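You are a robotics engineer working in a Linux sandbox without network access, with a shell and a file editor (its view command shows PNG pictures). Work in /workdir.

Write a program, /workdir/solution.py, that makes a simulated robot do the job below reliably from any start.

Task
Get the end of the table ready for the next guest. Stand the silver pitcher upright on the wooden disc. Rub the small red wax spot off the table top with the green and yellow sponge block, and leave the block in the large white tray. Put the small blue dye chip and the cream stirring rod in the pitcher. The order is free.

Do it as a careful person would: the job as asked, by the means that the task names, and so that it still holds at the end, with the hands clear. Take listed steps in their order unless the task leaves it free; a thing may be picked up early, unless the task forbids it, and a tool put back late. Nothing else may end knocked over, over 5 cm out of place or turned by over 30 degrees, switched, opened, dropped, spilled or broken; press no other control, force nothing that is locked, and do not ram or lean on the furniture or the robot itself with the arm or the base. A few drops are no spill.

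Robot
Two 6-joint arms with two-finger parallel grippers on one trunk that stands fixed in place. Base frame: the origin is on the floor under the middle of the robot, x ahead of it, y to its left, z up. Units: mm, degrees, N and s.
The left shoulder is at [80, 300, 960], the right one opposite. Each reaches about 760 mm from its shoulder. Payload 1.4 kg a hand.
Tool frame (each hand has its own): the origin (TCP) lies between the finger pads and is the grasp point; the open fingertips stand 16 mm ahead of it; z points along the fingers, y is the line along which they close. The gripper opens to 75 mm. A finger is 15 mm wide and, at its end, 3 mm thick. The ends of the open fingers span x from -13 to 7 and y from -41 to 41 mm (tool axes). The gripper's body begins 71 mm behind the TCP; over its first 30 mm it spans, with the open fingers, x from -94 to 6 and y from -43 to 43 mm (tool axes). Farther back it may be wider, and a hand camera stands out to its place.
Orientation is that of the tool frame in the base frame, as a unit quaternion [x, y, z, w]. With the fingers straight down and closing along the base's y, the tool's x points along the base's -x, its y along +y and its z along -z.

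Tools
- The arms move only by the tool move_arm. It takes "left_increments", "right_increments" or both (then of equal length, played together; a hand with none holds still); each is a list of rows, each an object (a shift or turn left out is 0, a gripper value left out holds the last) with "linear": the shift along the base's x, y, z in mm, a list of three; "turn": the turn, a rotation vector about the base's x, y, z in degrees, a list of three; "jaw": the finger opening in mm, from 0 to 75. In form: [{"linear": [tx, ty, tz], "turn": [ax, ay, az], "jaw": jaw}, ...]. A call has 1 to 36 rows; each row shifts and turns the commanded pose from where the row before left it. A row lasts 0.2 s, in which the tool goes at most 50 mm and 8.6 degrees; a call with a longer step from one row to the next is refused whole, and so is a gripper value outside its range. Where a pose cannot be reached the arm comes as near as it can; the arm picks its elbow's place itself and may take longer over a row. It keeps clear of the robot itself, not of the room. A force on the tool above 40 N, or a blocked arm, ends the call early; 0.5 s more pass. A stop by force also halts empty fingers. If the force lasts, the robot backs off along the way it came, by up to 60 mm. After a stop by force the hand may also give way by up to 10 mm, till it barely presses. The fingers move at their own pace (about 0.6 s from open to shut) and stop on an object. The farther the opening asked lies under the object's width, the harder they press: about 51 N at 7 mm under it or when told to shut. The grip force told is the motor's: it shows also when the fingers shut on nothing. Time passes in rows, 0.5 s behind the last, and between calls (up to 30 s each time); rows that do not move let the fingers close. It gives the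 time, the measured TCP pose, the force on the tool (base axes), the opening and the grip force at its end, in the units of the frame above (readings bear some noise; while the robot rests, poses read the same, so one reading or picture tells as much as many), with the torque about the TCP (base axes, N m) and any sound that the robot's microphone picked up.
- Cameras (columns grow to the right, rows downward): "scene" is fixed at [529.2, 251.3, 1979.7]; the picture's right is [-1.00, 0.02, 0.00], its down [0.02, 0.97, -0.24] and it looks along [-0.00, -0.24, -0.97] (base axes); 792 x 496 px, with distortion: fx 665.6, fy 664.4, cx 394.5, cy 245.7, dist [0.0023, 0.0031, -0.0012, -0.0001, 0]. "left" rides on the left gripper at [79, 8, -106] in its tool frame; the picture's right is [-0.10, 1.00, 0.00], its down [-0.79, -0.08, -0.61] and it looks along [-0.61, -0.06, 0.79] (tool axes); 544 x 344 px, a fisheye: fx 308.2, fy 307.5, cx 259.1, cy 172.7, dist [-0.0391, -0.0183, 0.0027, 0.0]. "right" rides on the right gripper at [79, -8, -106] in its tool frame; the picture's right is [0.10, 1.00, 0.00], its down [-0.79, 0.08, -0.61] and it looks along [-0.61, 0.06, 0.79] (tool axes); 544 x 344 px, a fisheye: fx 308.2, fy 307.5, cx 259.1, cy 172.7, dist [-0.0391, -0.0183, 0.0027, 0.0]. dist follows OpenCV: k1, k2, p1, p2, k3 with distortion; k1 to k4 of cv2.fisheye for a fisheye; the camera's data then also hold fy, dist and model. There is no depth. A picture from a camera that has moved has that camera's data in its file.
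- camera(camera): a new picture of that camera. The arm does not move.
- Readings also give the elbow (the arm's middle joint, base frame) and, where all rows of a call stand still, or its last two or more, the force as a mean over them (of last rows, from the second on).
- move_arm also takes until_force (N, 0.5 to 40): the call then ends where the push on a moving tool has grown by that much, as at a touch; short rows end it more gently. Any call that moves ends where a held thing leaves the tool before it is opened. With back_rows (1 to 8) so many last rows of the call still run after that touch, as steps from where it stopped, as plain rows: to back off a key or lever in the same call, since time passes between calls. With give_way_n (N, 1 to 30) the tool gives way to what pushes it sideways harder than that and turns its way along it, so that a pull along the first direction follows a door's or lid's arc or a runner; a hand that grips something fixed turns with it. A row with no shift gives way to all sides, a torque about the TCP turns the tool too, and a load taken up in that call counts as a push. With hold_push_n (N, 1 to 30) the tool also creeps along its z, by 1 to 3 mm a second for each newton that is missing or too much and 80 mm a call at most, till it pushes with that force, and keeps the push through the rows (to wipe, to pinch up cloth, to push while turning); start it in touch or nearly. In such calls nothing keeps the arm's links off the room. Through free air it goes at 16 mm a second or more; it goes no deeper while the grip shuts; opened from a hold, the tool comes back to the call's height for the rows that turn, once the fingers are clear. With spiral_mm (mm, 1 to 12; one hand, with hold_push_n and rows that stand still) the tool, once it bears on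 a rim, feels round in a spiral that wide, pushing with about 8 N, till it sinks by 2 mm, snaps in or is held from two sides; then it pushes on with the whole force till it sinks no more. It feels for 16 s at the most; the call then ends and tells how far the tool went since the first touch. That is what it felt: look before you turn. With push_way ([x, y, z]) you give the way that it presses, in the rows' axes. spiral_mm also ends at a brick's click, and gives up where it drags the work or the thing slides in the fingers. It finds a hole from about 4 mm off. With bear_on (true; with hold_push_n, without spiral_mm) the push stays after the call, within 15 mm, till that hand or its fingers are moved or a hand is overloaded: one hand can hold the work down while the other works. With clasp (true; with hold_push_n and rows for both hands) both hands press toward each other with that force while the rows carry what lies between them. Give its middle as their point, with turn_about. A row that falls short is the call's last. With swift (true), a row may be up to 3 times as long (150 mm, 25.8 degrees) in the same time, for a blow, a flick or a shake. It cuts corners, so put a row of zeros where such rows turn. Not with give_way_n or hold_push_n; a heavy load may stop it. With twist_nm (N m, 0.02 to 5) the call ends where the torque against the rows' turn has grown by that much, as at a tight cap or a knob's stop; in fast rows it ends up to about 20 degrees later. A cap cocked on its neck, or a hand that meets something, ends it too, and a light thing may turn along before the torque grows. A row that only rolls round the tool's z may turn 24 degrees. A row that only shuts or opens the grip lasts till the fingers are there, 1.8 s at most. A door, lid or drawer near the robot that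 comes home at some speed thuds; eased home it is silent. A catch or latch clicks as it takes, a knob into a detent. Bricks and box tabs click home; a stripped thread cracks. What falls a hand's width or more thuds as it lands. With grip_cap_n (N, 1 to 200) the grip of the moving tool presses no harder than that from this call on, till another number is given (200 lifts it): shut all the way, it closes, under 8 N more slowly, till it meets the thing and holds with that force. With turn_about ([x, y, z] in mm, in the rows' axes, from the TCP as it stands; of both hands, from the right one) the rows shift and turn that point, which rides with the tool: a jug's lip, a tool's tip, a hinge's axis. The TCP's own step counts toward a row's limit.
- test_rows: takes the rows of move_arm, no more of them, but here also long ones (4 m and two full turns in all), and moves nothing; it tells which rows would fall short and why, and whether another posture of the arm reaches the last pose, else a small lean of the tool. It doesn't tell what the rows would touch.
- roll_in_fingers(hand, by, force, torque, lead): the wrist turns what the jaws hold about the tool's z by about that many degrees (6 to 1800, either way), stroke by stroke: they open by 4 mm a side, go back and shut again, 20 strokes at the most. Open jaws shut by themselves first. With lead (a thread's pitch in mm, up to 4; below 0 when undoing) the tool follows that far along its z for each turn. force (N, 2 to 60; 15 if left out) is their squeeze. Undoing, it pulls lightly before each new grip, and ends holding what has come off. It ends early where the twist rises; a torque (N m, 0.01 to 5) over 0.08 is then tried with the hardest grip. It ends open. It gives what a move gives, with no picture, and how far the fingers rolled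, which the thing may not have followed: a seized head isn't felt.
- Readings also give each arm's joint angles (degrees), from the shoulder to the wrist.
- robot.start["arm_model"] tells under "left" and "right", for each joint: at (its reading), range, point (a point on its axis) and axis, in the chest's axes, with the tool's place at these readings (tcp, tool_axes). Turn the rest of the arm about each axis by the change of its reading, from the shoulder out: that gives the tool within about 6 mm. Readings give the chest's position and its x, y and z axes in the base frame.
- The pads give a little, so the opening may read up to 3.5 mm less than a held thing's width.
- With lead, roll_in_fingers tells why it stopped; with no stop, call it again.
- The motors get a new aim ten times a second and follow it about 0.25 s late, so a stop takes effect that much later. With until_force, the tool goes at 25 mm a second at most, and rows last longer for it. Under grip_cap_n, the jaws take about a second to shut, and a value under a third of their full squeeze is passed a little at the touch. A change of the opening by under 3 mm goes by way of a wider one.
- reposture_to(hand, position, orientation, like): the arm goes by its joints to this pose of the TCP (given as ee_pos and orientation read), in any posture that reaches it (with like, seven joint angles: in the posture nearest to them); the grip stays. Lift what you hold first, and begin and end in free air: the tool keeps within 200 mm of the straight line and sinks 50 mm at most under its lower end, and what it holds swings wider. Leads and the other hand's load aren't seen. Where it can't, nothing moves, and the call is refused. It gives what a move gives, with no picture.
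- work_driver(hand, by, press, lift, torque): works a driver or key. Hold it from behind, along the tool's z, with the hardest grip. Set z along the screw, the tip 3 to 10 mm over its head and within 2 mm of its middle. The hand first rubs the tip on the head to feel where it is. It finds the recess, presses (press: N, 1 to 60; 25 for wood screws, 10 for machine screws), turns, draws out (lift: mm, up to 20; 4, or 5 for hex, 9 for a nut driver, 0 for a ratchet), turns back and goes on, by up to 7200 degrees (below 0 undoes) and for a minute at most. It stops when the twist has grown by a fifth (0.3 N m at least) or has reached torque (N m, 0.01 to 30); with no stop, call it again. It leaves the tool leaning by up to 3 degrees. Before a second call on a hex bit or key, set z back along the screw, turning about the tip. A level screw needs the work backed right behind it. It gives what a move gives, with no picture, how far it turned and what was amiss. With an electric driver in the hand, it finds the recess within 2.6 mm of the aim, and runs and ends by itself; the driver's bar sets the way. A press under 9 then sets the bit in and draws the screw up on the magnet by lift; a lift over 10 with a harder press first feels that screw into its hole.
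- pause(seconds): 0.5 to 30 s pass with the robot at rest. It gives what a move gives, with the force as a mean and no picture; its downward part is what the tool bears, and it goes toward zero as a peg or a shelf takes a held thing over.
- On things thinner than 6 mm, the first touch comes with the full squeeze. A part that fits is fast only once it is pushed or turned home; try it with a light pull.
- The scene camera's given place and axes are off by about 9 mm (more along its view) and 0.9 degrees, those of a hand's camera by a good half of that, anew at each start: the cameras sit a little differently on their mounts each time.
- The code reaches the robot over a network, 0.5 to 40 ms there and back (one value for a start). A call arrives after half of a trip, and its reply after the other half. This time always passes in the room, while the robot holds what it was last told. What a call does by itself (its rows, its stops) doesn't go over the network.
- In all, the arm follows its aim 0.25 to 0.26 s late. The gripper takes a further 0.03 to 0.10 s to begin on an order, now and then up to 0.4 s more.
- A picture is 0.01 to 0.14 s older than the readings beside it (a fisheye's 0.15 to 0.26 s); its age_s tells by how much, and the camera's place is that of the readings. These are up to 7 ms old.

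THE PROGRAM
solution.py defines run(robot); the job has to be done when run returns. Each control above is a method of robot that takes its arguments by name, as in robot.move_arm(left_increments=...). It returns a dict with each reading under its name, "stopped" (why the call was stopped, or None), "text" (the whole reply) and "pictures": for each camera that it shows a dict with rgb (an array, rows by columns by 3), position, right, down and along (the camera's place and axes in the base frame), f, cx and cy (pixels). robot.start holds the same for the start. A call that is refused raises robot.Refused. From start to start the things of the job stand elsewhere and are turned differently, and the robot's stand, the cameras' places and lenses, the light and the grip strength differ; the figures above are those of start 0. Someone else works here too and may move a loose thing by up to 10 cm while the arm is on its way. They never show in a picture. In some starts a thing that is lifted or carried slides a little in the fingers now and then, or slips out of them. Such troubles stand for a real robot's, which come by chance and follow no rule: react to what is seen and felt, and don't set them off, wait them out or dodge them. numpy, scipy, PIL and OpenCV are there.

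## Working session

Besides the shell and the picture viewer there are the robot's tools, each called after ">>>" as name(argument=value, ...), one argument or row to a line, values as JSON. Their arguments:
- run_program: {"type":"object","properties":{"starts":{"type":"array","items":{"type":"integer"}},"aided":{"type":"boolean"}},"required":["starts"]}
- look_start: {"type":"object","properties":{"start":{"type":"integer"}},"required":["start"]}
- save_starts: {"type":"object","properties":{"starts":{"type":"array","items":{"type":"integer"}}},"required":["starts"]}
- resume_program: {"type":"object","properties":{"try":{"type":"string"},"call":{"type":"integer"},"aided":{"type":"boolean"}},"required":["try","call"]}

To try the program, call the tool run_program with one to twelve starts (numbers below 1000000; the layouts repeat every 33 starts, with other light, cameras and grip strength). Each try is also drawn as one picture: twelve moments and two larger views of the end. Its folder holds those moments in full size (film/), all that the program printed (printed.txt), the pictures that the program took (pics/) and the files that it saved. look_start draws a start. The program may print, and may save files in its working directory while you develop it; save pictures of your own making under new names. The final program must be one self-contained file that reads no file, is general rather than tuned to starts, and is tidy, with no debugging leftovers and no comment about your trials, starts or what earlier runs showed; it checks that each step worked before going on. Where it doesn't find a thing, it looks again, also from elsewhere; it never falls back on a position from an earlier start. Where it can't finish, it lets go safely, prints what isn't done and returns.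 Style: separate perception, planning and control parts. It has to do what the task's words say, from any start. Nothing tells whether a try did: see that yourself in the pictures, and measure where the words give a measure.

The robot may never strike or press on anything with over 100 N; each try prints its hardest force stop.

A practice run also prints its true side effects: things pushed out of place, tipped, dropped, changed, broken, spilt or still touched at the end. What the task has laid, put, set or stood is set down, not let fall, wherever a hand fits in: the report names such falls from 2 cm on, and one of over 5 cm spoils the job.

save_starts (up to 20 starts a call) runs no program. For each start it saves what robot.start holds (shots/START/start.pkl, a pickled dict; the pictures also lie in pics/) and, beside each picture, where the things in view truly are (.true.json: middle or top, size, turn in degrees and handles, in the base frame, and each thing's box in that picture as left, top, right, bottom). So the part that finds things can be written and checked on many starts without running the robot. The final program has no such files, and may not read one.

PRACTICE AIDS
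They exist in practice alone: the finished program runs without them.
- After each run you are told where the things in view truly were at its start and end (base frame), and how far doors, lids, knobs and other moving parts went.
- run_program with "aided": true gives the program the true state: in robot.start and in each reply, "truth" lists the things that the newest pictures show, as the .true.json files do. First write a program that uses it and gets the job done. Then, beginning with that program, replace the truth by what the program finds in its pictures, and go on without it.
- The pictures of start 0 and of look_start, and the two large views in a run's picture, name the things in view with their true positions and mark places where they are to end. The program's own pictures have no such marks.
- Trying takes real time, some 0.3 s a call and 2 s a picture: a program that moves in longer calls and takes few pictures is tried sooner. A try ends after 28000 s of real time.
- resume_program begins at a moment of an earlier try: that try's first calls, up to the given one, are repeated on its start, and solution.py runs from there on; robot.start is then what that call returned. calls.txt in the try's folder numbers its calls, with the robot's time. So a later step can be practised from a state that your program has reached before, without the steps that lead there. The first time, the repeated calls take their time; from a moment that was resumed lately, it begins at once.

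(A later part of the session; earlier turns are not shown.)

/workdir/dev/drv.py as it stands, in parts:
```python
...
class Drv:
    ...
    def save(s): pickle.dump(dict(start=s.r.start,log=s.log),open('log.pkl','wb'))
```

```bash
cd /workdir; python3 - <<'E'
from PIL import Image
d='runs/033_start50011/pics/'
import os
names=['098_left','101_left','102_scene','113_scene']
W=Image.new('RGB',(1600,900))
W.paste(Image.open(d+'098_left.png'),(0,0));W.paste(Image.open(d+'101_left.png'),(800,0))
W.paste(Image.open(d+'102_scene.png'),(0,380));W.paste(Image.open(d+'113_scene.png'),(800,380))
W.save('view/t.png')
E
sed -n 1,420p parts/p5_plan.py
```

```text
# ======================================================================================
# Planning: grips, places to put things, and the choice among them
# ======================================================================================

# How each thing is handled: the openings before and after the grip, the squeeze, and the range of openings
# that show it to be held.
Hold = namedtuple("Hold", "before after squeeze widths")
HOLDS = {"pitcher": Hold(46, 46, 200, (2, 26)), "sponge": Hold(75, 75, 12, (8, 62)), "chip": Hold(50, 29, 30, (8, 33)),
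         "rod": Hold(37, 32, 40, (4, 20)), "tray": Hold(40, 40, 20, (0, 40))}
STAND_OFF = 45.0
BACKED_OFF = frame((0, 0, -STAND_OFF))
PAD = np.array([[x, 0, z] for z in np.arange(FINGERTIP, -45, -1.0)
                for x in np.arange(FINGER_FRONT, np.interp(-z, -FINGER_Z, FINGER_BACK), -1.0)])


def pinches(point, yaw, leans, cover):
    """Tool frames that close level along a heading, either way round, and lean about it.

    The fingers reach down to the point, and the lowest cover mm of their pads are centred over it."""
    frames = []
    for flip, lean in itertools.product((-90, 90), leans):
        axes = turn(2, yaw + flip) @ turn(1, lean) @ FINGERS_DOWN
        pad = PAD @ axes.T
        part = pad[pad[:, 2] < pad[:, 2].min() + cover]
        frames.append(frame(point - np.append((part.min(0) + part.max(0))[:2] / 2, part[:, 2].min()), axes))
    return np.array(frames)


def lean_of(tools):
    return 180 - tilt_of(tools)


def either_way(*leans):
    return np.unique([sign * lean for lean in leans for sign in (1, -1)])


def pitcher_grips():
    """Pinches of the wall below the rim, clear of handle and spout, and of the handle."""
    wall = np.vstack([pinches((PITCHER_RADIUS + 1, 0, PITCHER_HEIGHT - depth), 0, either_way(*leans), depth)
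                      for depth, leans in ((30, (0, 15, 30, 40)), (25, (48, 54)), (20, (60,)), (16, (65,)))])
    rim = np.vstack([standing(0, 0, 0, side * angle) @ wall for side in (1, -1) for angle in range(40, 151, 10)])
    handle = np.vstack([pinches((HANDLE_X[0] + 2, 0, HANDLE_Z[1] - depth), 90, either_way(*leans), depth)
                        for depth, leans in ((45, (20, 30, 40, 48, 55, 62)), (35, (55, 62, 68)), (26, (62, 68, 74)))])
    handle = handle[handle[:, 0, 2] < 0]
    return np.vstack([rim, handle]), np.append((np.maximum(lean_of(rim) - 48, 0) / 18) ** 2,
                                               (np.maximum(handle[:, 2, 3] - 70, 0) / 20) ** 2)


def sponge_grips():
    """Pinches across the sponge; a leaning hand holds it a little higher, and nearer to the arm."""
    frames = np.vstack([pinches((0, 0, 8 + lean / 10), 90, either_way(lean), SPONGE_HEIGHT - 8 - lean / 10)
                        for lean in (0, 10, 20, 30, 38, 45)])
    return shifted(frames, -15 * frames[:, :3, 2] * [1, 0, 0]), (lean_of(frames) / 45) ** 2


def chip_grips():
    """Pinches from all sides: best across two of the chip's faces, and at need across its sharp corners."""
    yaws, faces = np.arange(5, 180, 10), np.degrees(np.arctan2(CHIP_LENGTH, CHIP_WIDTH))
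    leans = either_way(0, 12, 22, 30, 36, 41, 45, 49, 52, 55)
    frames = np.array([pinches((0, 0, 1.5), yaw, leans, 8) for yaw in yaws])
    from_corner = np.minimum(yaws, 180 - yaws)[:, None]
    costs = (lean_of(frames) / 50) ** 2 + 0.5 * ((from_corner - faces) / 35) ** 2 + 1.0 * (from_corner < 30)
    return frames.reshape(-1, 4, 4), costs.ravel()


def rod_grips():
    """Pinches of the knob, also rolled about the rod; those had better reach deeper, or it rolls away from them.

    The shaft is only pinched where the knob cannot be got at."""
    frames, costs, leans = [], [], np.arange(-48, 49, 12)
    knob, shaft = (pinches((0, 0, -depth), 90, leans, 2 * depth) for depth in (ROD_THICK, ROD_THIN + 1))
    for x, roll in itertools.product((52, 64, 76), np.arange(-60, 61, 12)):
        deeper = max(abs(roll) - 12, 0) / 4
        for share in (1, 0.5) if deeper else (1,):
            frames.append(frame(rod_axis([x])[0], turn(0, roll)) @ knob @ frame((0, 0, share * deeper)))
            costs.append(0.5 * (lean_of(knob) / 48) ** 2 + 0.5 * (roll / 45 / share) ** 2 + 0.3 * (x > 70))
    for x, roll in itertools.product((-50, -20, 10), (-10, 0, 10)):
        frames.append(frame(rod_axis([x])[0], turn(0, roll)) @ shaft)
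        costs.append(4 + 0.5 * (lean_of(shaft) / 48) ** 2 + (x / 50) ** 2)
    return np.vstack(frames), np.concatenate(costs)


WALL_SLOPE = np.degrees(np.arctan2(TRAY_SLOPE, TRAY_HEIGHT))


def straddling_opening(grip):
    """The opening that leaves the tray's wall just loose between the fingers, so that they cannot tilt it."""
    return 10 + 25 * np.tan(np.arcsin(abs(grip[2, 1])) - np.radians(WALL_SLOPE))


def tray_grips():
    """The fingers astride the sloping wall along its straight parts; to reach farther, they may slope more than it."""
    walls, costs = [], []
    for more in (0, 8, 16, 24):
        wall = frame((-TRAY_SLOPE / 3, 0, TRAY_HEIGHT - 13), turn(1, WALL_SLOPE + more))
        walls.append(wall @ pinches((0, 0, -10), 0, np.arange(-45, 46, 15), 23))
        costs.append((lean_of(walls[-1]) / 70) ** 2 + (more / 20) ** 2)
    points, normals = along_polygon(ring(TRAY_LENGTH, TRAY_WIDTH, 50, 0), 30)
    straight = np.abs(normals).max(1) > 0.999
    frames = standing(*points[straight].T, 0, heading(normals[straight]))[:, None] @ np.vstack(walls)
    return frames.reshape(-1, 4, 4), np.tile(np.concatenate(costs), straight.sum())


# How far from its middle the table's friction on the tray acts, and the fingers' friction along its wall.
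FRICTION_RADIUS, WALL_FRICTION = 145.0, 0.5


def slid_tray(points, shifts, middle):
    """How the tray moves when points of its wall are taken along; all in its frame, as is the middle of its weight."""
    points, shifts = np.broadcast_arrays(points[..., :2], shifts[..., :2])
    at_end = np.abs(points[..., 0]) - TRAY_LENGTH / 2 > np.abs(points[..., 1]) - TRAY_WIDTH / 2
    centre, angle, step = middle + 0 * points, np.zeros(at_end.shape), shifts / 8
    for number in range(8):
        wall = np.where(at_end, 0, np.pi / 2) + angle
        across = np.stack([np.cos(wall), np.sin(wall)], -1)
        along = across[..., ::-1] * [-1, 1]
        lever = (points + (number + 0.5) * step - centre)[..., ::-1] * [-1, 1] / FRICTION_RADIUS
        sticking = step - lever * dot(lever, step) / (1 + dot(lever, lever))
        slant = dot(sticking, along) / (dot(sticking, across) + 1e-9)
        force = across + along * np.where(np.abs(slant) < WALL_FRICTION, slant,
                                          WALL_FRICTION * np.sign(dot(sticking, along) * dot(step, across)))
        force *= dot(step, across) / dot(force + lever * dot(lever, force), across)
        centre, angle = centre + force, angle + dot(lever, force)[..., 0] / FRICTION_RADIUS
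    return standing(centre[..., 0], centre[..., 1], 0, np.degrees(angle)) @ frame(-np.append(middle, 0))


def tray_gap(first, second):
    """How far what stands in the tray is moved between two of its poses."""
    spots = box((-120, 120), (-50, 50), (0,))
    return np.linalg.norm(place(first, spots) - place(second, spots), axis=-1).max(-1)


# For each thing: the tool's frames in the thing's own, and what speaks against each of them.
GRIPS = {"pitcher": pitcher_grips(), "sponge": sponge_grips(), "chip": chip_grips(), "rod": rod_grips(),
         "tray": tray_grips()}

# Where a thing may go, in the frame of a base thing: its goals, the poses from which it goes straight to them,
# and what speaks against each.  A station of the tool tells these of the tool instead of its load.
Station = namedtuple("Station", "base goals entries costs of_tool", defaults=[False])

# A step of the job: a hand takes a thing with a grip, tips it so far as it lifts it, and brings it to the chosen
# goal of each station in turn.
Transfer = namedtuple("Transfer", "cost thing hand grip tip stations choices")
NO_TRANSFER = Transfer(np.inf, None, None, None, 0, (), ())
EXTRA_STEP, HOPELESS = 1.5, 25.0
AT_HOME = 32.0


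def strain(value, least, ample):
    """0 where a margin is ample, rising to 1 where it is the least that will do, and infinite below."""
    return np.where(value < least, np.inf, (np.maximum(ample - value, 0) / (ample - least)) ** 2)


def from_above(base, goals, height, costs):
    kept = np.isfinite(costs)
    return Station(base, goals[kept], shifted(goals[kept], height * UP), costs[kept])


# The hand reaches farther the more it leans, so it may tip what it lifts: degrees, and what speaks against it.
TIPS = {0: 0.0, 10: 0.3, 20: 0.9}


def raised(poses, height, tip, toward):
    """Upright things lifted clear of a height, and tipped toward a point."""
    outward = unit((poses[..., :3, 3] - toward) * [1, 1, 0])
    return frame(poses[..., :3, 3] + (height + 55 * np.sin(np.radians(tip))) * UP,
                 from_rotvec(np.cross(outward, UP) * tip) @ poses[..., :3, :3])


def grid(xs, ys, z, yaws):
    x, y, yaw = box(xs, ys, yaws).T
    return standing(x, y, z, yaw)


# How deep the hand goes into the pitcher: its lean, and the tool's place outward of the axis and above the foot.
DIPS = ((20, -4, 62), (25, 2, 61), (30, 10, 62), (35, 18, 61), (40, 22, 68), (45, 24, 78), (50, 22, 86),
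        (55, 18, 94), (60, 12, 104), (65, 0, 113))


def chip_station():
    """The fingers as deep in the pitcher as the hand allows; it may lean more while it comes over the rim."""
    def dipped(lean, out, z):
        return frame((out, 0, z), turn(1, -lean) @ FINGERS_DOWN)

    ways = np.array([between(dipped(lean + more, out - more / 2, PITCHER_HEIGHT + 34), dipped(lean, out, z),
                             np.linspace(0, 1, 6)) for lean, out, z in DIPS for more in (0, 10, 20)])
    ways = (standing(0, 0, 0, np.arange(0, 360, 10))[:, None, None] @ ways).reshape(-1, 6, 4, 4)
    spheres = np.vstack([HAND_BODY, finger_spheres(HOLDS["chip"].after)])
    ways = ways[[(distance_to("pitcher", place(way, spheres[:, :3])) - spheres[:, 3]).min() > 2.5 for way in ways]]
    costs = (ways[:, -1, 2, 3] - 61) / 18 + gap_between(ways[:, 0], ways[:, -1])[1] / 80
    return Station("pitcher", ways[:, -1], ways[:, 0], costs, of_tool=True)


def rod_station():
    """The rod leaning in the pitcher, away from the handle; it comes from above or along its length."""
    yaws = np.arange(45, 316, 15)
    rolls = [frame(rod_axis([0])[0], turn(0, roll)) @ frame(-rod_axis([0])[0]) for roll in range(-100, 101, 20)]
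    goals = np.vstack([standing(0, 0, 0, yaws) @ leaning_rod(-40, 5) @ roll for roll in rolls])
    outward = unit(goals[:, :3, 0] * [1, 1, 0])
    entries = np.vstack([shifted(goals, (PITCHER_HEIGHT + 12) * UP + out * outward) for out in (25, 70)])
    return Station("pitcher", np.vstack([goals, goals]), entries, np.zeros(len(entries)))


FILLING_STATIONS = {"chip": chip_station(), "rod": rod_station()}


class Planner:
    """Chooses hands, grips and goals among the things as they stand, or as they are imagined to."""

    def __init__(self, world, failures=(), poses=None):
        self.world, self.failures = world, failures
        self.poses = world.poses() if poses is None else poses
        self.picks = {}

    def imagine(self, thing, pose):
        """A planner for when a thing, with all that rides on it, stands elsewhere."""
        change, moved = pose @ inverse(self.poses[thing]), self.load(thing)
        return type(self)(self.world, self.failures,
                          {name: change @ old if name in moved else old for name, old in self.poses.items()})

    def after(self, transfer):
        """A planner for when a transfer has been made."""
        station = transfer.stations[-1]
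        pose = self.poses[station.base] @ station.goals[transfer.choices[-1]]
        if transfer.thing == "tray":
            pose = self.slid(self.poses["tray"] @ transfer.grip, pose @ transfer.grip)
        return self.imagine(transfer.thing, pose)

    def space(self, hand, *without):
        return Space(self.world, hand, self.poses, without)

    def knows(self, *things):
        return all(thing in self.poses for thing in things)

    def is_in_tray(self, thing):
        return self.knows(thing, "tray") and in_tray(self.poses["tray"], self.poses[thing][:3, 3], TRAY_SLOPE)

    def load(self, thing):
        """A thing and all that moves with it."""
        if thing == "tray":
            return [name for name in self.poses if name != "table" and self.is_in_tray(name)]
        return [thing, *self.world.riding_with(thing)]

    def room_around(self, thing, poses, *without):
        """How far a thing would be from the others at some poses; only the sponge may come on the wax."""
        space = self.space(None, "table", *self.load(thing), *without)
        if thing != "sponge" and self.world.has_wax():
            space.poses["wax"] = self.poses["table"] @ frame(self.world.wax.mean(0))
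        return space.body_gaps(poses, BODIES[thing])

    def nearer_hand(self, thing):
        return min(SIDE, key=lambda hand: flat_distance(self.poses[thing], frame(arm_base(hand))))

    # ---- what speaks against poses of the tool

    def reach_cost(self, hand, *tools):
        return 2 * strain(np.min([leeway(self.world.rough_joints(hand, t)) for t in tools], 0), 3, 12)

    def room_cost(self, hand, opening, tools, without=()):
        """The fingers may come nearer to things than the rest of the arm, and nearest to the table."""
        tools, space = np.array(tools), self.space(hand, *without)
        body = space.arm_gaps(self.world.rough_joints(hand, tools), HAND_BODY).min(0)
        space.poses["table"] = shifted(space.poses["table"], -7 * UP)
        fingers = space.body_gaps(tools, finger_spheres(opening)).min(0)
        return 3 * strain(body, 0, 20) + 4 * strain(fingers, 0, 9)

    def with_rough_room(self, costs, hand, tools, without):
        """Some costs, each with a quickly found lower bound of its room cost added."""
        costs, kept = costs.copy(), np.isfinite(costs)
        costs[kept] += 3 * strain(self.space(hand, *without).body_gaps(tools[kept], HAND_CORNERS), 0, 20)
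        return costs

    def lifted(self, hand, thing, tip):
        """A thing's pose once it is just clear of what it stood on or in; the tray is only slid."""
        pose = self.poses[thing]
        if thing == "tray":
            return pose
        if self.is_in_tray(thing):
            return raised(pose, TRAY_HEIGHT + 18, tip, arm_base(hand))
        return raised(shifted(pose, 8 * unit((arm_base(hand) - pose[:3, 3]) * [1, 1, 0])), 20, tip, arm_base(hand))

    def pick_costs(self, hand, thing):
        """For each grip, the cost of taking and lifting a thing with it, and how far the thing is tipped."""
        if (hand, thing) not in self.picks:
            (grips, costs), hold = GRIPS[thing], HOLDS[thing]
            tools = self.poses[thing] @ grips
            costs = costs + self.reach_cost(hand, tools, tools @ BACKED_OFF)
            for failure in self.failures:
                if (failure.hand, failure.thing) == (hand, thing):
                    costs += 0.7 * (np.max(gap_between(grips, failure.grip), 0) < 12)
            kept = np.isfinite(costs)
            way = [tools[kept] @ frame((0, 0, -back)) for back in (0, STAND_OFF / 3, STAND_OFF)]
            costs[kept] += self.room_cost(hand, hold.before, way)
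            kept, tips = np.isfinite(costs), list(TIPS)[:1 if thing == "tray" else None]
            lifts = np.full((len(tips), len(grips)), np.inf)
            for row, tip in zip(lifts, tips):
                tools = self.lifted(hand, thing, tip) @ grips[kept]
                room = self.room_cost(hand, 20, [tools], self.load(thing))
                row[kept] = TIPS[tip] + self.reach_cost(hand, tools) + room
            self.picks[hand, thing] = costs + lifts.min(0), np.array(tips)[lifts.argmin(0)]
        return self.picks[hand, thing]

    def pick_cost(self, thing):
        return min(self.pick_costs(hand, thing)[0].min() for hand in SIDE)

    def place_bounds(self, hand, thing, grips, station):
        """For each grip and goal: the tool's poses, their cost for reach alone, and a lower bound of all their cost."""
        goals, entries = (self.poses[station.base] @ poses @ grips[:, None] for poses in station[1:3])
        ways = [goals, entries] + [goals @ BACKED_OFF] * (not station.of_tool)
        reach = station.costs + self.reach_cost(hand, *ways)
        if thing == "tray":
            ends = self.slid(self.poses["tray"] @ grips[:, None], goals)
            reach += (tray_gap(ends, self.poses[station.base] @ station.entries) / 25) ** 2
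        return ways, reach, self.with_rough_room(reach, hand, goals, self.ignored(thing, station))

    def ignored(self, thing, station):
        """What is no obstacle at a station; one of the tool already keeps clear of its base."""
        return self.load(thing) + [station.base] * station.of_tool

    def place_costs(self, hand, thing, grips, station, before, slack=0.3):
        """For each grip, the cost of its best goal, and that goal's number.

        before is each grip's cost so far; grips that cannot come within slack of the best are passed over."""
        if station.of_tool and len(grips) > 1:
            costs, choices = self.place_costs(hand, thing, grips[:1], station, np.zeros(1))
            return costs.repeat(len(grips)), choices.repeat(len(grips))
        ways, reach, bounds = self.place_bounds(hand, thing, np.eye(4)[None] if station.of_tool else grips, station)
        costs, choices = np.full(len(grips), np.inf), np.zeros(len(grips), int)
        for _ in range(15):
            hopes = np.where(bounds < costs[:, None], bounds + before[:, None], np.inf)
            order = np.argsort(hopes, axis=None)[:80]
            pairs = np.unravel_index(order[hopes.flat[order] < (costs + before).min(initial=99) + slack], hopes.shape)
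            if not len(pairs[0]):
                break
            exact = reach[pairs] + self.room_cost(hand, HOLDS[thing].after, [way[pairs] for way in ways],
                                                  self.ignored(thing, station))
            bounds[pairs] = np.inf
            for grip, goal, cost in zip(*pairs, exact):
                if cost < costs[grip]:
                    costs[grip], choices[grip] = cost, goal
        return costs, choices

    def transfer(self, thing, *stations):
        """The best hand and grip to take a thing to some stations in turn."""
        best = NO_TRANSFER
        for hand in SIDE:
            costs, tips = self.pick_costs(hand, thing)
            kept = np.flatnonzero(costs < best.cost)
            if not len(kept):
                continue
            grips, costs, choices = GRIPS[thing][0][kept], costs[kept], []
            for number, station in reversed(list(enumerate(stations))):
                more, choice = self.place_costs(hand, thing, grips, station, costs, 0.3 + 3 * number)
                costs = costs + more
                choices.insert(0, choice)
            if costs.min() < best.cost:
                index = np.argmin(costs)
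                best = Transfer(costs[index], thing, hand, grips[index], tips[kept[index]], stations,
                                [choice[index] for choice in choices])
        return best

    def goal_for_load(self, hand, station, chosen=None):
        """The number of the best goal that is still free for what a hand holds, or None; a chosen one is preferred."""
        thing = self.world.held(hand)
        grip = inverse(self.poses[thing]) @ self.world.tool(hand)
        station = station._replace(costs=station.costs + (np.arange(len(station.costs)) != chosen))
        if station.base != "pitcher":
            room = self.room_around(thing, self.poses[station.base] @ station.goals, station.base)
            station = station._replace(costs=station.costs + strain(room, 1, 12))
        costs, choices = self.place_costs(hand, thing, grip[None], station, np.zeros(1))
        return choices[0] if np.isfinite(costs[0]) else None

    def viewpoint(self, hand, tool):
        """A posture some way short of a grip, from which the hand's camera shows the thing."""
        tools = np.array([raised(tool @ frame((0, 0, -back)), up, tip, arm_base(hand))
                          for tip in (0, 12, 24) for back, up in ((90, 20), (100, 0), (70, 0))] + [tool @ BACKED_OFF])
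        costs = self.reach_cost(hand, tools) + self.room_cost(hand, 50, [tools]) + 0.15 * np.arange(len(tools))
        return self.world.joints_to(hand, tools[np.argmin(costs)])

    def lookouts(self, hand):
        """Postures from which a hand's camera shows what is unseen in the pitcher, and the table from several sides."""
        base, s = arm_base(hand), SIDE[hand]
        toward = heading(place(self.poses["table"], np.array([[60.0, 0, 0]]))[0] - base)
        stands = ((330, 0, 130, 20, 0), (400, 0, 100, 25, 35), (500, 10, 160, 62, 0), (430, 35, 140, 45, 0),
                  (430, -20, 140, 45, 0))
        tools = [aimed_tool(hand, base + out * turn(2, toward + s * aside)[:, 0] + up * UP, pitch, s * roll)
                 for out, aside, up, pitch, roll in stands]
        unseen = set(self.world.riding_with("pitcher")) - self.world.seen_inside
        return [*(self.over_pitcher(hand) if unseen else []), *joints_for(hand, np.array(tools))]

    def over_pitcher(self, hand):
        """The posture, if any, from which a hand's camera looks most steeply past the fingers into the pitcher."""
        foot, mount = self.poses["pitcher"][:3, 3], self.world.mounts[hand]
        short, up, pitch, roll, swing = box(range(0, 161, 40), (220, 270, 320), range(0, 61, 10), range(-100, 101, 20),
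                                            range(-40, 41, 20)).T
        eyes = foot + short[:, None] * unit((arm_base(hand) - foot) * [1, 1, 0]) + up[:, None] * UP
        tools = aimed_tool(hand, eyes, pitch, roll, swing) @ frame(-mount[:3, 3])
        right, down, along = place(inverse(tools @ mount), foot[None])[:, 0].T
        in_sight = (np.abs(right) < 0.85 * along) & (down > -0.5 * along) & (down < 0.4 * np.abs(right) - 0.25 * along)
        costs = np.where(in_sight, 10 * short / up + self.reach_cost(hand, tools), np.inf)
        kept = np.isfinite(costs)
        costs[kept] += self.room_cost(hand, FULL_OPENING, [shifted(tools[kept], -15 * UP)])
        return [self.world.joints_to(hand, tools[np.argmin(costs)])] if np.isfinite(costs.min()) else []

    def way_out(self, hand):
        """The tool's pose after the short straight move that best gets an empty hand clear."""
        tool, spheres = self.world.tool(hand), carried_spheres(self.world, hand)
        inward = unit((arm_base(hand) - tool[:3, 3]) * [1, 1, 0])
        shifts = STAND_OFF * unit(np.array([-tool[:3, 2], UP - tool[:3, 2], UP, UP + inward, inward, -inward]))
        ways = frame(tool[:3, 3] + np.linspace(0.25, 1, 4)[:, None, None] * shifts, tool[:3, :3])
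        joints = self.world.rough_joints(hand, ways)
        gaps = np.minimum(self.space(hand).arm_gaps(joints, spheres), 12).sum(0) - np.arange(len(shifts))
        return shifted(tool, shifts[np.argmax(gaps + 100 * np.minimum(leeway(joints).min(0), 0))])

    # ---- stations

    def disc_station(self):
        """The pitcher in the middle of the disc, or if need be a little nearer to an arm."""
```

```bash
cd /workdir; sed -n 420,740p parts/p5_plan.py
```

```text
        """The pitcher in the middle of the disc, or if need be a little nearer to an arm."""
        disc = self.poses["disc"]
        nearer = [10 * unit((arm_base(hand) - disc[:3, 3]) * [1, 1, 0]) @ disc[:3, :3] for hand in SIDE]
        goals = np.vstack([grid([x], [y], DISC_HEIGHT, range(0, 360, 8)) for x, y, _ in [np.zeros(3), *nearer]])
        room = self.room_around("pitcher", disc @ goals, "disc")
        return from_above("disc", goals, 20, np.linalg.norm(goals[:, :2, 3], axis=1) / 10 + strain(room, 3, 25))

    def tray_station(self):
        """The sponge flat on the tray's floor."""
        goals = grid(np.linspace(-150, 150, 21), np.linspace(-60, 60, 7), TRAY_FLOOR, range(0, 360, 15))
        corners = np.abs(place(goals, PIECES["sponge"]["foam"])[..., :2]).max(1)
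        to_wall = (np.array([TRAY_LENGTH, TRAY_WIDTH]) / 2 - TRAY_SLOPE - corners).min(1)
        goals, to_wall = goals[to_wall > 4], to_wall[to_wall > 4]
        room = self.room_around("sponge", self.poses["tray"] @ goals, "tray")
        costs = 1.5 * strain(to_wall, 4, 25) + 2 * strain(room, 12, FAR)
        goals, costs = goals[np.isfinite(costs)], costs[np.isfinite(costs)]
        toward = place(inverse(self.poses["tray"]), arm_base(self.nearer_hand("tray"))[None])[0]
        return Station("tray", np.vstack([goals] * len(TIPS)),
                       np.vstack([raised(goals, TRAY_HEIGHT + 10, tip, toward) for tip in TIPS]),
                       np.concatenate([costs + cost for cost in TIPS.values()]))

    def wax_station(self):
        """The sponge on the wax, with room to rub."""
        x, y, _ = self.world.wax.mean(0)
        goals = grid([x], [y], 0, range(0, 360, 10))
        room = self.room_around("sponge", self.poses["table"] @ goals)
        return from_above("table", goals, 30, 2 * strain(room, 12, FAR))

    def table_station(self, thing):
        """Free places on the table, off the way that the tray has to go back, and leaving the wax in sight."""
        goals = grid(np.arange(70, 321, 25), np.arange(-225, 226, 25), 0, range(0, 360, 30))
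        poses = self.poses["table"] @ goals
        borne = over_table(self.poses["table"], place(poses, BODIES[thing][::5, :3]), 8).all(1) | (thing == "pitcher")
        costs = np.where(borne & over_table(self.poses["table"], poses[:, :3, 3], 65), 0.0, np.inf)
        for planner in self.with_tray_at_home():
            kept = np.isfinite(costs)
            costs[kept] += strain(planner.room_around(thing, poses[kept]), 12, FAR)
        if self.world.has_wax():
            apart = np.linalg.norm(place(goals, BODIES[thing][::5, :3]) - self.world.spot.mean(0), axis=-1).min(1)
            costs += np.minimum(strain(apart, 40, 70), 4)
        return from_above("table", goals, 20, costs)

    def as_it_hangs(self, hand, station):
        """A station for a load that has moved in the fingers.

        The pitcher rights itself as it is lowered; a small thing is let go before the fingers meet the table."""
        thing, tool = self.world.held(hand), self.world.tool(hand)
        if thing != "pitcher":
            return from_above(station.base, shifted(station.goals, 14 * UP), 20, station.costs)
        pose = self.poses[thing]
        upright = frame(tool[:3, 3], turn(2, yaw_of(pose))) @ frame(-(inverse(pose) @ tool)[:3, 3])
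        hanging = inverse(upright) @ pose
        sag = -place(hanging, BODIES[thing][:, :3])[:, 2].min()
        return station._replace(goals=station.goals @ hanging, entries=shifted(station.entries @ hanging, sag * UP))

    def tray_offset(self):
        home = self.world.tray_home
        return 0 if home is None else tray_gap(self.poses["tray"], self.poses["table"] @ home)

    def tray_is_away(self):
        return self.tray_offset() > AT_HOME

    def with_tray_at_home(self):
        """This planner, and if the tray has been drawn from its place, one for when it is back."""
        if not self.tray_is_away():
            return [self]
        return [self, self.imagine("tray", self.poses["table"] @ self.world.tray_home)]

    def aside_station(self, thing):
        """Free places out of the tray's way toward the robot, from which a thing is easily taken on."""
        station = self.table_station(thing)
        poses = self.poses["table"] @ station.goals
        costs = station.costs + self.regrip_costs(thing, poses, self.onward_costs(thing)).clip(0, 4) / 2
        if self.knows("tray") and not self.tray_is_away():
            tray = self.poses["tray"]
            drawn = shifted(tray, 150 * unit((arm_base(self.nearer_hand("tray")) - tray[:3, 3]) * [1, 1, 0]))
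            local = place(inverse(drawn), poses[:, :3, 3])[:, :2]
            outside = box_distance(local, 0, (TRAY_LENGTH / 2, TRAY_WIDTH / 2))
            costs += 1.5 * strain(outside, -TRAY_WIDTH, 130) * (self.is_in_tray("pitcher") or thing == "sponge")
        return station._replace(costs=costs)

    def onward_costs(self, thing):
        """For each hand and grip, roughly how hard it is to bring a thing to where it has to end."""
        grips, costs = GRIPS[thing]
        if thing == "pitcher" and self.knows("disc") or thing == "sponge" and self.knows("tray"):
            station = self.disc_station() if thing == "pitcher" else self.tray_station()
            return {hand: costs + self.place_bounds(hand, thing, grips, station)[2].min(1, initial=np.inf)
                    for hand in SIDE}
        return {hand: np.where(costs < 0.1, costs, np.inf) for hand in SIDE}

    def regrip_costs(self, thing, poses, onward):
        """For each of some poses of a thing, roughly how hard it is to take it on from there."""
        costs = np.full(len(poses), np.inf)
        for hand, later in onward.items():
            kept = np.isfinite(later)
            tools = poses[:, None] @ GRIPS[thing][0][kept]
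            reach = later[kept] + self.reach_cost(hand, tools, tools @ BACKED_OFF, shifted(tools, 30 * UP))
            costs = np.minimum(costs, self.with_rough_room(reach, hand, tools, self.load(thing)).min(1, initial=np.inf))
        return costs

    def filling(self, thing):
        return self.transfer(thing, FILLING_STATIONS[thing])

    def filling_cost(self, fillings):
        return sum(min(self.filling(thing).cost, HOPELESS) for thing in fillings)

    def staging_station(self, fillings):
        """Places where the pitcher can be filled, and from which it best goes on to the disc."""
        table, spots = self.poses["table"], grid(np.arange(75, 330, 25), np.arange(-200, 201, 25), 0, [0])
        far = {hand: (np.maximum(flat_distance(table @ spots, frame(arm_base(hand))) - 430, 0) / 70) ** 2
               for hand in SIDE}
        rough = 0.2 * sum(far.values())
        for planner in self.with_tray_at_home():
            space = planner.space(None, "table", *self.load("pitcher"))
            rough += strain(space.body_gaps(table @ spots, padded([(0, 0, 15)], PITCHER_RADIUS)), 16, FAR)
        for thing in fillings:
            rough += np.min([self.pick_costs(hand, thing)[0].min().clip(0, 9) + far[hand] for hand in SIDE], 0)
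            rough += 3 * strain(flat_distance(table @ spots, self.poses[thing]), 0, 220)
        onward = self.onward_costs("pitcher")
        goals, costs = [np.zeros((0, 4, 4))], [[]]
        while np.isfinite(rough.min()) and len(goals) < 7 and sum(np.min(c, initial=9) < 1.5 for c in costs) < 3:
            spot = spots[np.argmin(rough)]
            rough[flat_distance(spots, spot) < 45] = np.inf
            goals.append(spot @ standing(0, 0, 0, np.arange(0, 360, 10)))
            costs.append(self.staging_costs(table @ goals[-1], fillings, onward))
        return from_above("table", np.vstack(goals), 20, np.concatenate(costs))

    def to_disc_costs(self, poses, onward):
        """Roughly how hard it is to get the pitcher to the disc from some poses; at worst it is turned once more."""
        easiest = min(later.min() for later in onward.values())
        return np.minimum(self.regrip_costs("pitcher", poses, onward), min(easiest, 9) + 2 * EXTRA_STEP)

    def staging_costs(self, poses, fillings, onward):
        """What speaks against each way of turning the pitcher at one place."""
        costs = self.to_disc_costs(poses, onward)
        for planner in self.with_tray_at_home():
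            costs += strain(planner.room_around("pitcher", poses), 10, FAR)
        for thing in fillings:
            costs += 2 * strain(flat_distance(poses @ frame((HANDLE_X[1], 0, 0)), self.poses[thing]), 0, 150)
        if np.isfinite(costs.min()):
            costs += self.imagine("pitcher", poses[np.argmin(costs)]).filling_cost(fillings)
        return costs

    def slid(self, before, after):
        """The tray's pose once a tool astride its wall has moved from one pose to another."""
        to_tray = inverse(self.poses["tray"])
        loads = [thing for thing in self.load("tray") if thing in MASSES]
        middle = np.average([(to_tray @ self.poses[thing])[:2, 3] for thing in loads], 0, [MASSES[t] for t in loads])
        start, end = (to_tray @ before)[..., :3, 3], (to_tray @ after)[..., :3, 3]
        return self.poses["tray"] @ slid_tray(start, end - start, middle)

    def slide_cost(self, goal):
        """What speaks against sliding the tray straight to a pose: things in its way, or too little table under it."""
        there = self.imagine("tray", goal)
        heavy = [there.poses[thing][:3, 3] for thing in self.load("tray") if thing in ("tray", "pitcher")]
        if not over_table(self.poses["table"], np.array(heavy), 30).all():
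            return np.inf
        least = min(8, self.room_around("tray", self.poses["tray"]) - 1)
        way = between(self.poses["tray"], goal, np.linspace(0.2, 1, 5))
        return strain(self.room_around("tray", way), least, 30).max()

    def pull_station(self, left_over):
        """The tray drawn toward the robot; left_over tells what is still to overcome from there."""
        tray = self.poses["tray"]
        toward = heading(arm_base(self.nearer_hand("tray")) - tray[:3, 3])
        goals, costs = [], []
        for angle, length in itertools.product(toward + np.arange(-40, 41, 20), range(40, 201, 20)):
            goals.append(shifted(tray, length * turn(2, angle)[:, 0]))
            cost = self.slide_cost(goals[-1]) + length / 100
            hopeful = cost < min(costs, default=np.inf)
            costs.append(cost + left_over(self.imagine("tray", goals[-1])) if hopeful else np.inf)
        return from_above("table", inverse(self.poses["table"]) @ np.array(goals), 0, np.array(costs))

    def home_station(self):
        """The tray back where it stood.  Its entry is that place; as the tray veers, its goals lie around it."""
        home = self.world.tray_home
        goals = home @ frame(box((-20, 0, 20), (-20, 0, 20), (0,)))
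        costs = flat_distance(goals, home) / 100 + [self.slide_cost(self.poses["table"] @ goal) / 2 for goal in goals]
        return Station("table", goals, np.array([home] * len(goals)), costs)


# ======================================================================================
# Planning: the order of the steps
# ======================================================================================

ON_DISC = 22.0
MOST_FAILURES, MOST_RUBBINGS, MOST_SLIDES = 6, 5, 6


def cheapest(*transfers):
    return min(transfers, key=lambda transfer: transfer.cost)


class Strategy(Planner):
    """Chooses the next step from how things stand, so that the job goes on from whatever has happened."""

    def is_in_pitcher(self, thing):
        return self.world.holders.get(thing) == "pitcher"

    def pitcher_is_on_disc(self):
        return self.knows("pitcher", "disc") and flat_distance(self.poses["pitcher"], self.poses["disc"]) < ON_DISC

    def sponge_is_in_tray(self):
        return self.is_in_tray("sponge") and \
            in_tray(self.poses["tray"], place(self.poses["sponge"], PIECES["sponge"]["foam"]), TRAY_SLOPE / 2).all()

    def undone(self):
        world = self.world
        done = {"the wax spot is not seen to be gone": world.wax is not None and not world.has_wax(),
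                "the sponge is not in the tray": self.sponge_is_in_tray(),
                "the chip is not seen in the pitcher": self.is_in_pitcher("chip") and "chip" in world.seen_inside,
                "the rod is not seen in the pitcher": self.is_in_pitcher("rod") and "rod" in world.seen_inside,
                "the pitcher is not on the disc": self.pitcher_is_on_disc(),
                "the tray is not back in its place": not self.tray_is_away()}
        return [text for text, is_done in done.items() if not is_done]

    def may_take(self, thing):
        return self.knows(thing) and sum(failure.thing == thing for failure in self.failures) < MOST_FAILURES and \
            (thing != "tray" or self.world.slides < MOST_SLIDES)

    def wiping(self):
        """The wax's station, for as long as wax is seen and rubbing may still help."""
        world = self.world
        due = world.has_wax() and not world.rubbed_unseen and world.rubbings < MOST_RUBBINGS
        return [self.wax_station()] if due else []

    def next_step(self):
        """The first kind of step that is easy; the harder they all are, the more roundabout kinds are weighed."""
        kinds = [self.sponge_to_tray, self.wipe_only, self.tray_back, self.pitcher_step, self.tray_nearer,
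                 self.make_room]
        steps = []
        for limit, count in ((2.2, 5), (3.2, 5), (5.5, 5), (np.inf, 6)):
            for number, kind in enumerate(kinds[:count]):
                if number == len(steps):
                    steps.append(kind())
                if steps[number].cost < limit:
                    return steps[number]
        return NO_TRANSFER

    def sponge_to_tray(self):
        if not (self.may_take("sponge") and self.knows("tray")) or self.sponge_is_in_tray() and not self.wiping():
            return NO_TRANSFER
        return self.transfer("sponge", *self.wiping(), self.tray_station())

    def wipe_only(self):
        if not (self.may_take("sponge") and self.wiping()):
            return NO_TRANSFER
        step = self.transfer("sponge", *self.wiping(), self.aside_station("sponge"))
        return self.own_cost(step)

    def own_cost(self, transfer):
        """A transfer without the share of its cost that stands for later steps."""
        if not transfer.hand:
            return transfer
        return transfer._replace(cost=transfer.cost - transfer.stations[-1].costs[transfer.choices[-1]])

    def tray_back(self, last=False):
        """Slides the tray back once it is no longer needed near, or as the last thing to be done."""
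        needed = self.is_in_tray("pitcher") or not self.sponge_is_in_tray() or self.wiping()
        if not (self.tray_is_away() and self.may_take("tray")) or needed and not last:
            return NO_TRANSFER
        step = self.transfer("tray", self.home_station())
        return step if step.hand and self.after(step).tray_offset() < self.tray_offset() - 8 else NO_TRANSFER

    def pitcher_step(self):
        """Fills the pitcher where it is, takes it to the disc to be filled there, or takes it to a place between."""
        if not (self.may_take("pitcher") and self.knows("disc")):
            return NO_TRANSFER
        fillings = [thing for thing in ("chip", "rod")
                    if self.may_take(thing) and not self.is_in_pitcher(thing) and np.isfinite(self.pick_cost(thing))]
        on_disc = self.pitcher_is_on_disc()
        if on_disc and not fillings:
            return NO_TRANSFER
        plans = []
        direct = NO_TRANSFER if on_disc else self.transfer("pitcher", self.disc_station())
        if direct.hand:
            plans.append((direct.cost + self.after(direct).filling_cost(fillings), direct))
        steps = [step for step in map(self.filling, fillings) if step.hand]
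        if steps or on_disc:
            later = 0 if on_disc else min(direct.cost, self.pick_cost("pitcher") + 2 * EXTRA_STEP)
            here = sum(step.cost for step in steps) + HOPELESS * (len(fillings) - len(steps))
            plans.append((here + later + 0.2, steps[0] if steps else NO_TRANSFER))
        detour = EXTRA_STEP * (1 + on_disc + max(self.world.lifts["pitcher"] - 2, 0) ** 2)
        if min([total for total, _ in plans], default=np.inf) > self.pick_cost("pitcher") + detour + 0.8:
            staging = self.transfer("pitcher", self.staging_station(fillings))
            plans.append((staging.cost + detour, self.own_cost(staging)))
        total, step = min(plans, key=lambda plan: plan[0], default=(np.inf, NO_TRANSFER))
        return step if np.isfinite(total) else NO_TRANSFER

    def tray_nearer(self):
        """Draws the tray nearer, to get the pitcher out of it or the sponge into it, but not over wax."""
        def left_over(planner):
            if for_pitcher:
                return planner.pick_cost("pitcher")
            return planner.onward_costs("sponge")[self.nearer_hand("tray")].min()

        for_pitcher = self.is_in_tray("pitcher")
        if not self.may_take("tray") or not for_pitcher and (self.sponge_is_in_tray() or not self.may_take("sponge")):
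            return NO_TRANSFER
        if self.wipe_only().cost < 7:
            return NO_TRANSFER
        step = self.transfer("tray", self.pull_station(lambda planner: 1.5 * left_over(planner)))
        if not step.hand or left_over(self.after(step)) > left_over(self) - 1:
            return NO_TRANSFER
        return step._replace(cost=max(self.own_cost(step).cost, left_over(self.after(step)), 0 if for_pitcher else 2.5))

    def make_room(self):
        """Sets a small thing aside, or lays it down turned, if that lets the job go on."""
        best = NO_TRANSFER
        for thing in ("sponge", "chip", "rod"):
            if self.may_take(thing) and not self.is_in_pitcher(thing) and not self.is_in_tray(thing):
                step = self.own_cost(self.transfer(thing, self.aside_station(thing)))
                if step.cost < best.cost:
                    there = self.after(step)
                    then = cheapest(there.sponge_to_tray(), there.tray_back(), there.pitcher_step(),
                                    there.tray_nearer())
                    best = cheapest(best, step._replace(cost=max(step.cost, then.cost + 1)))
        return best
```

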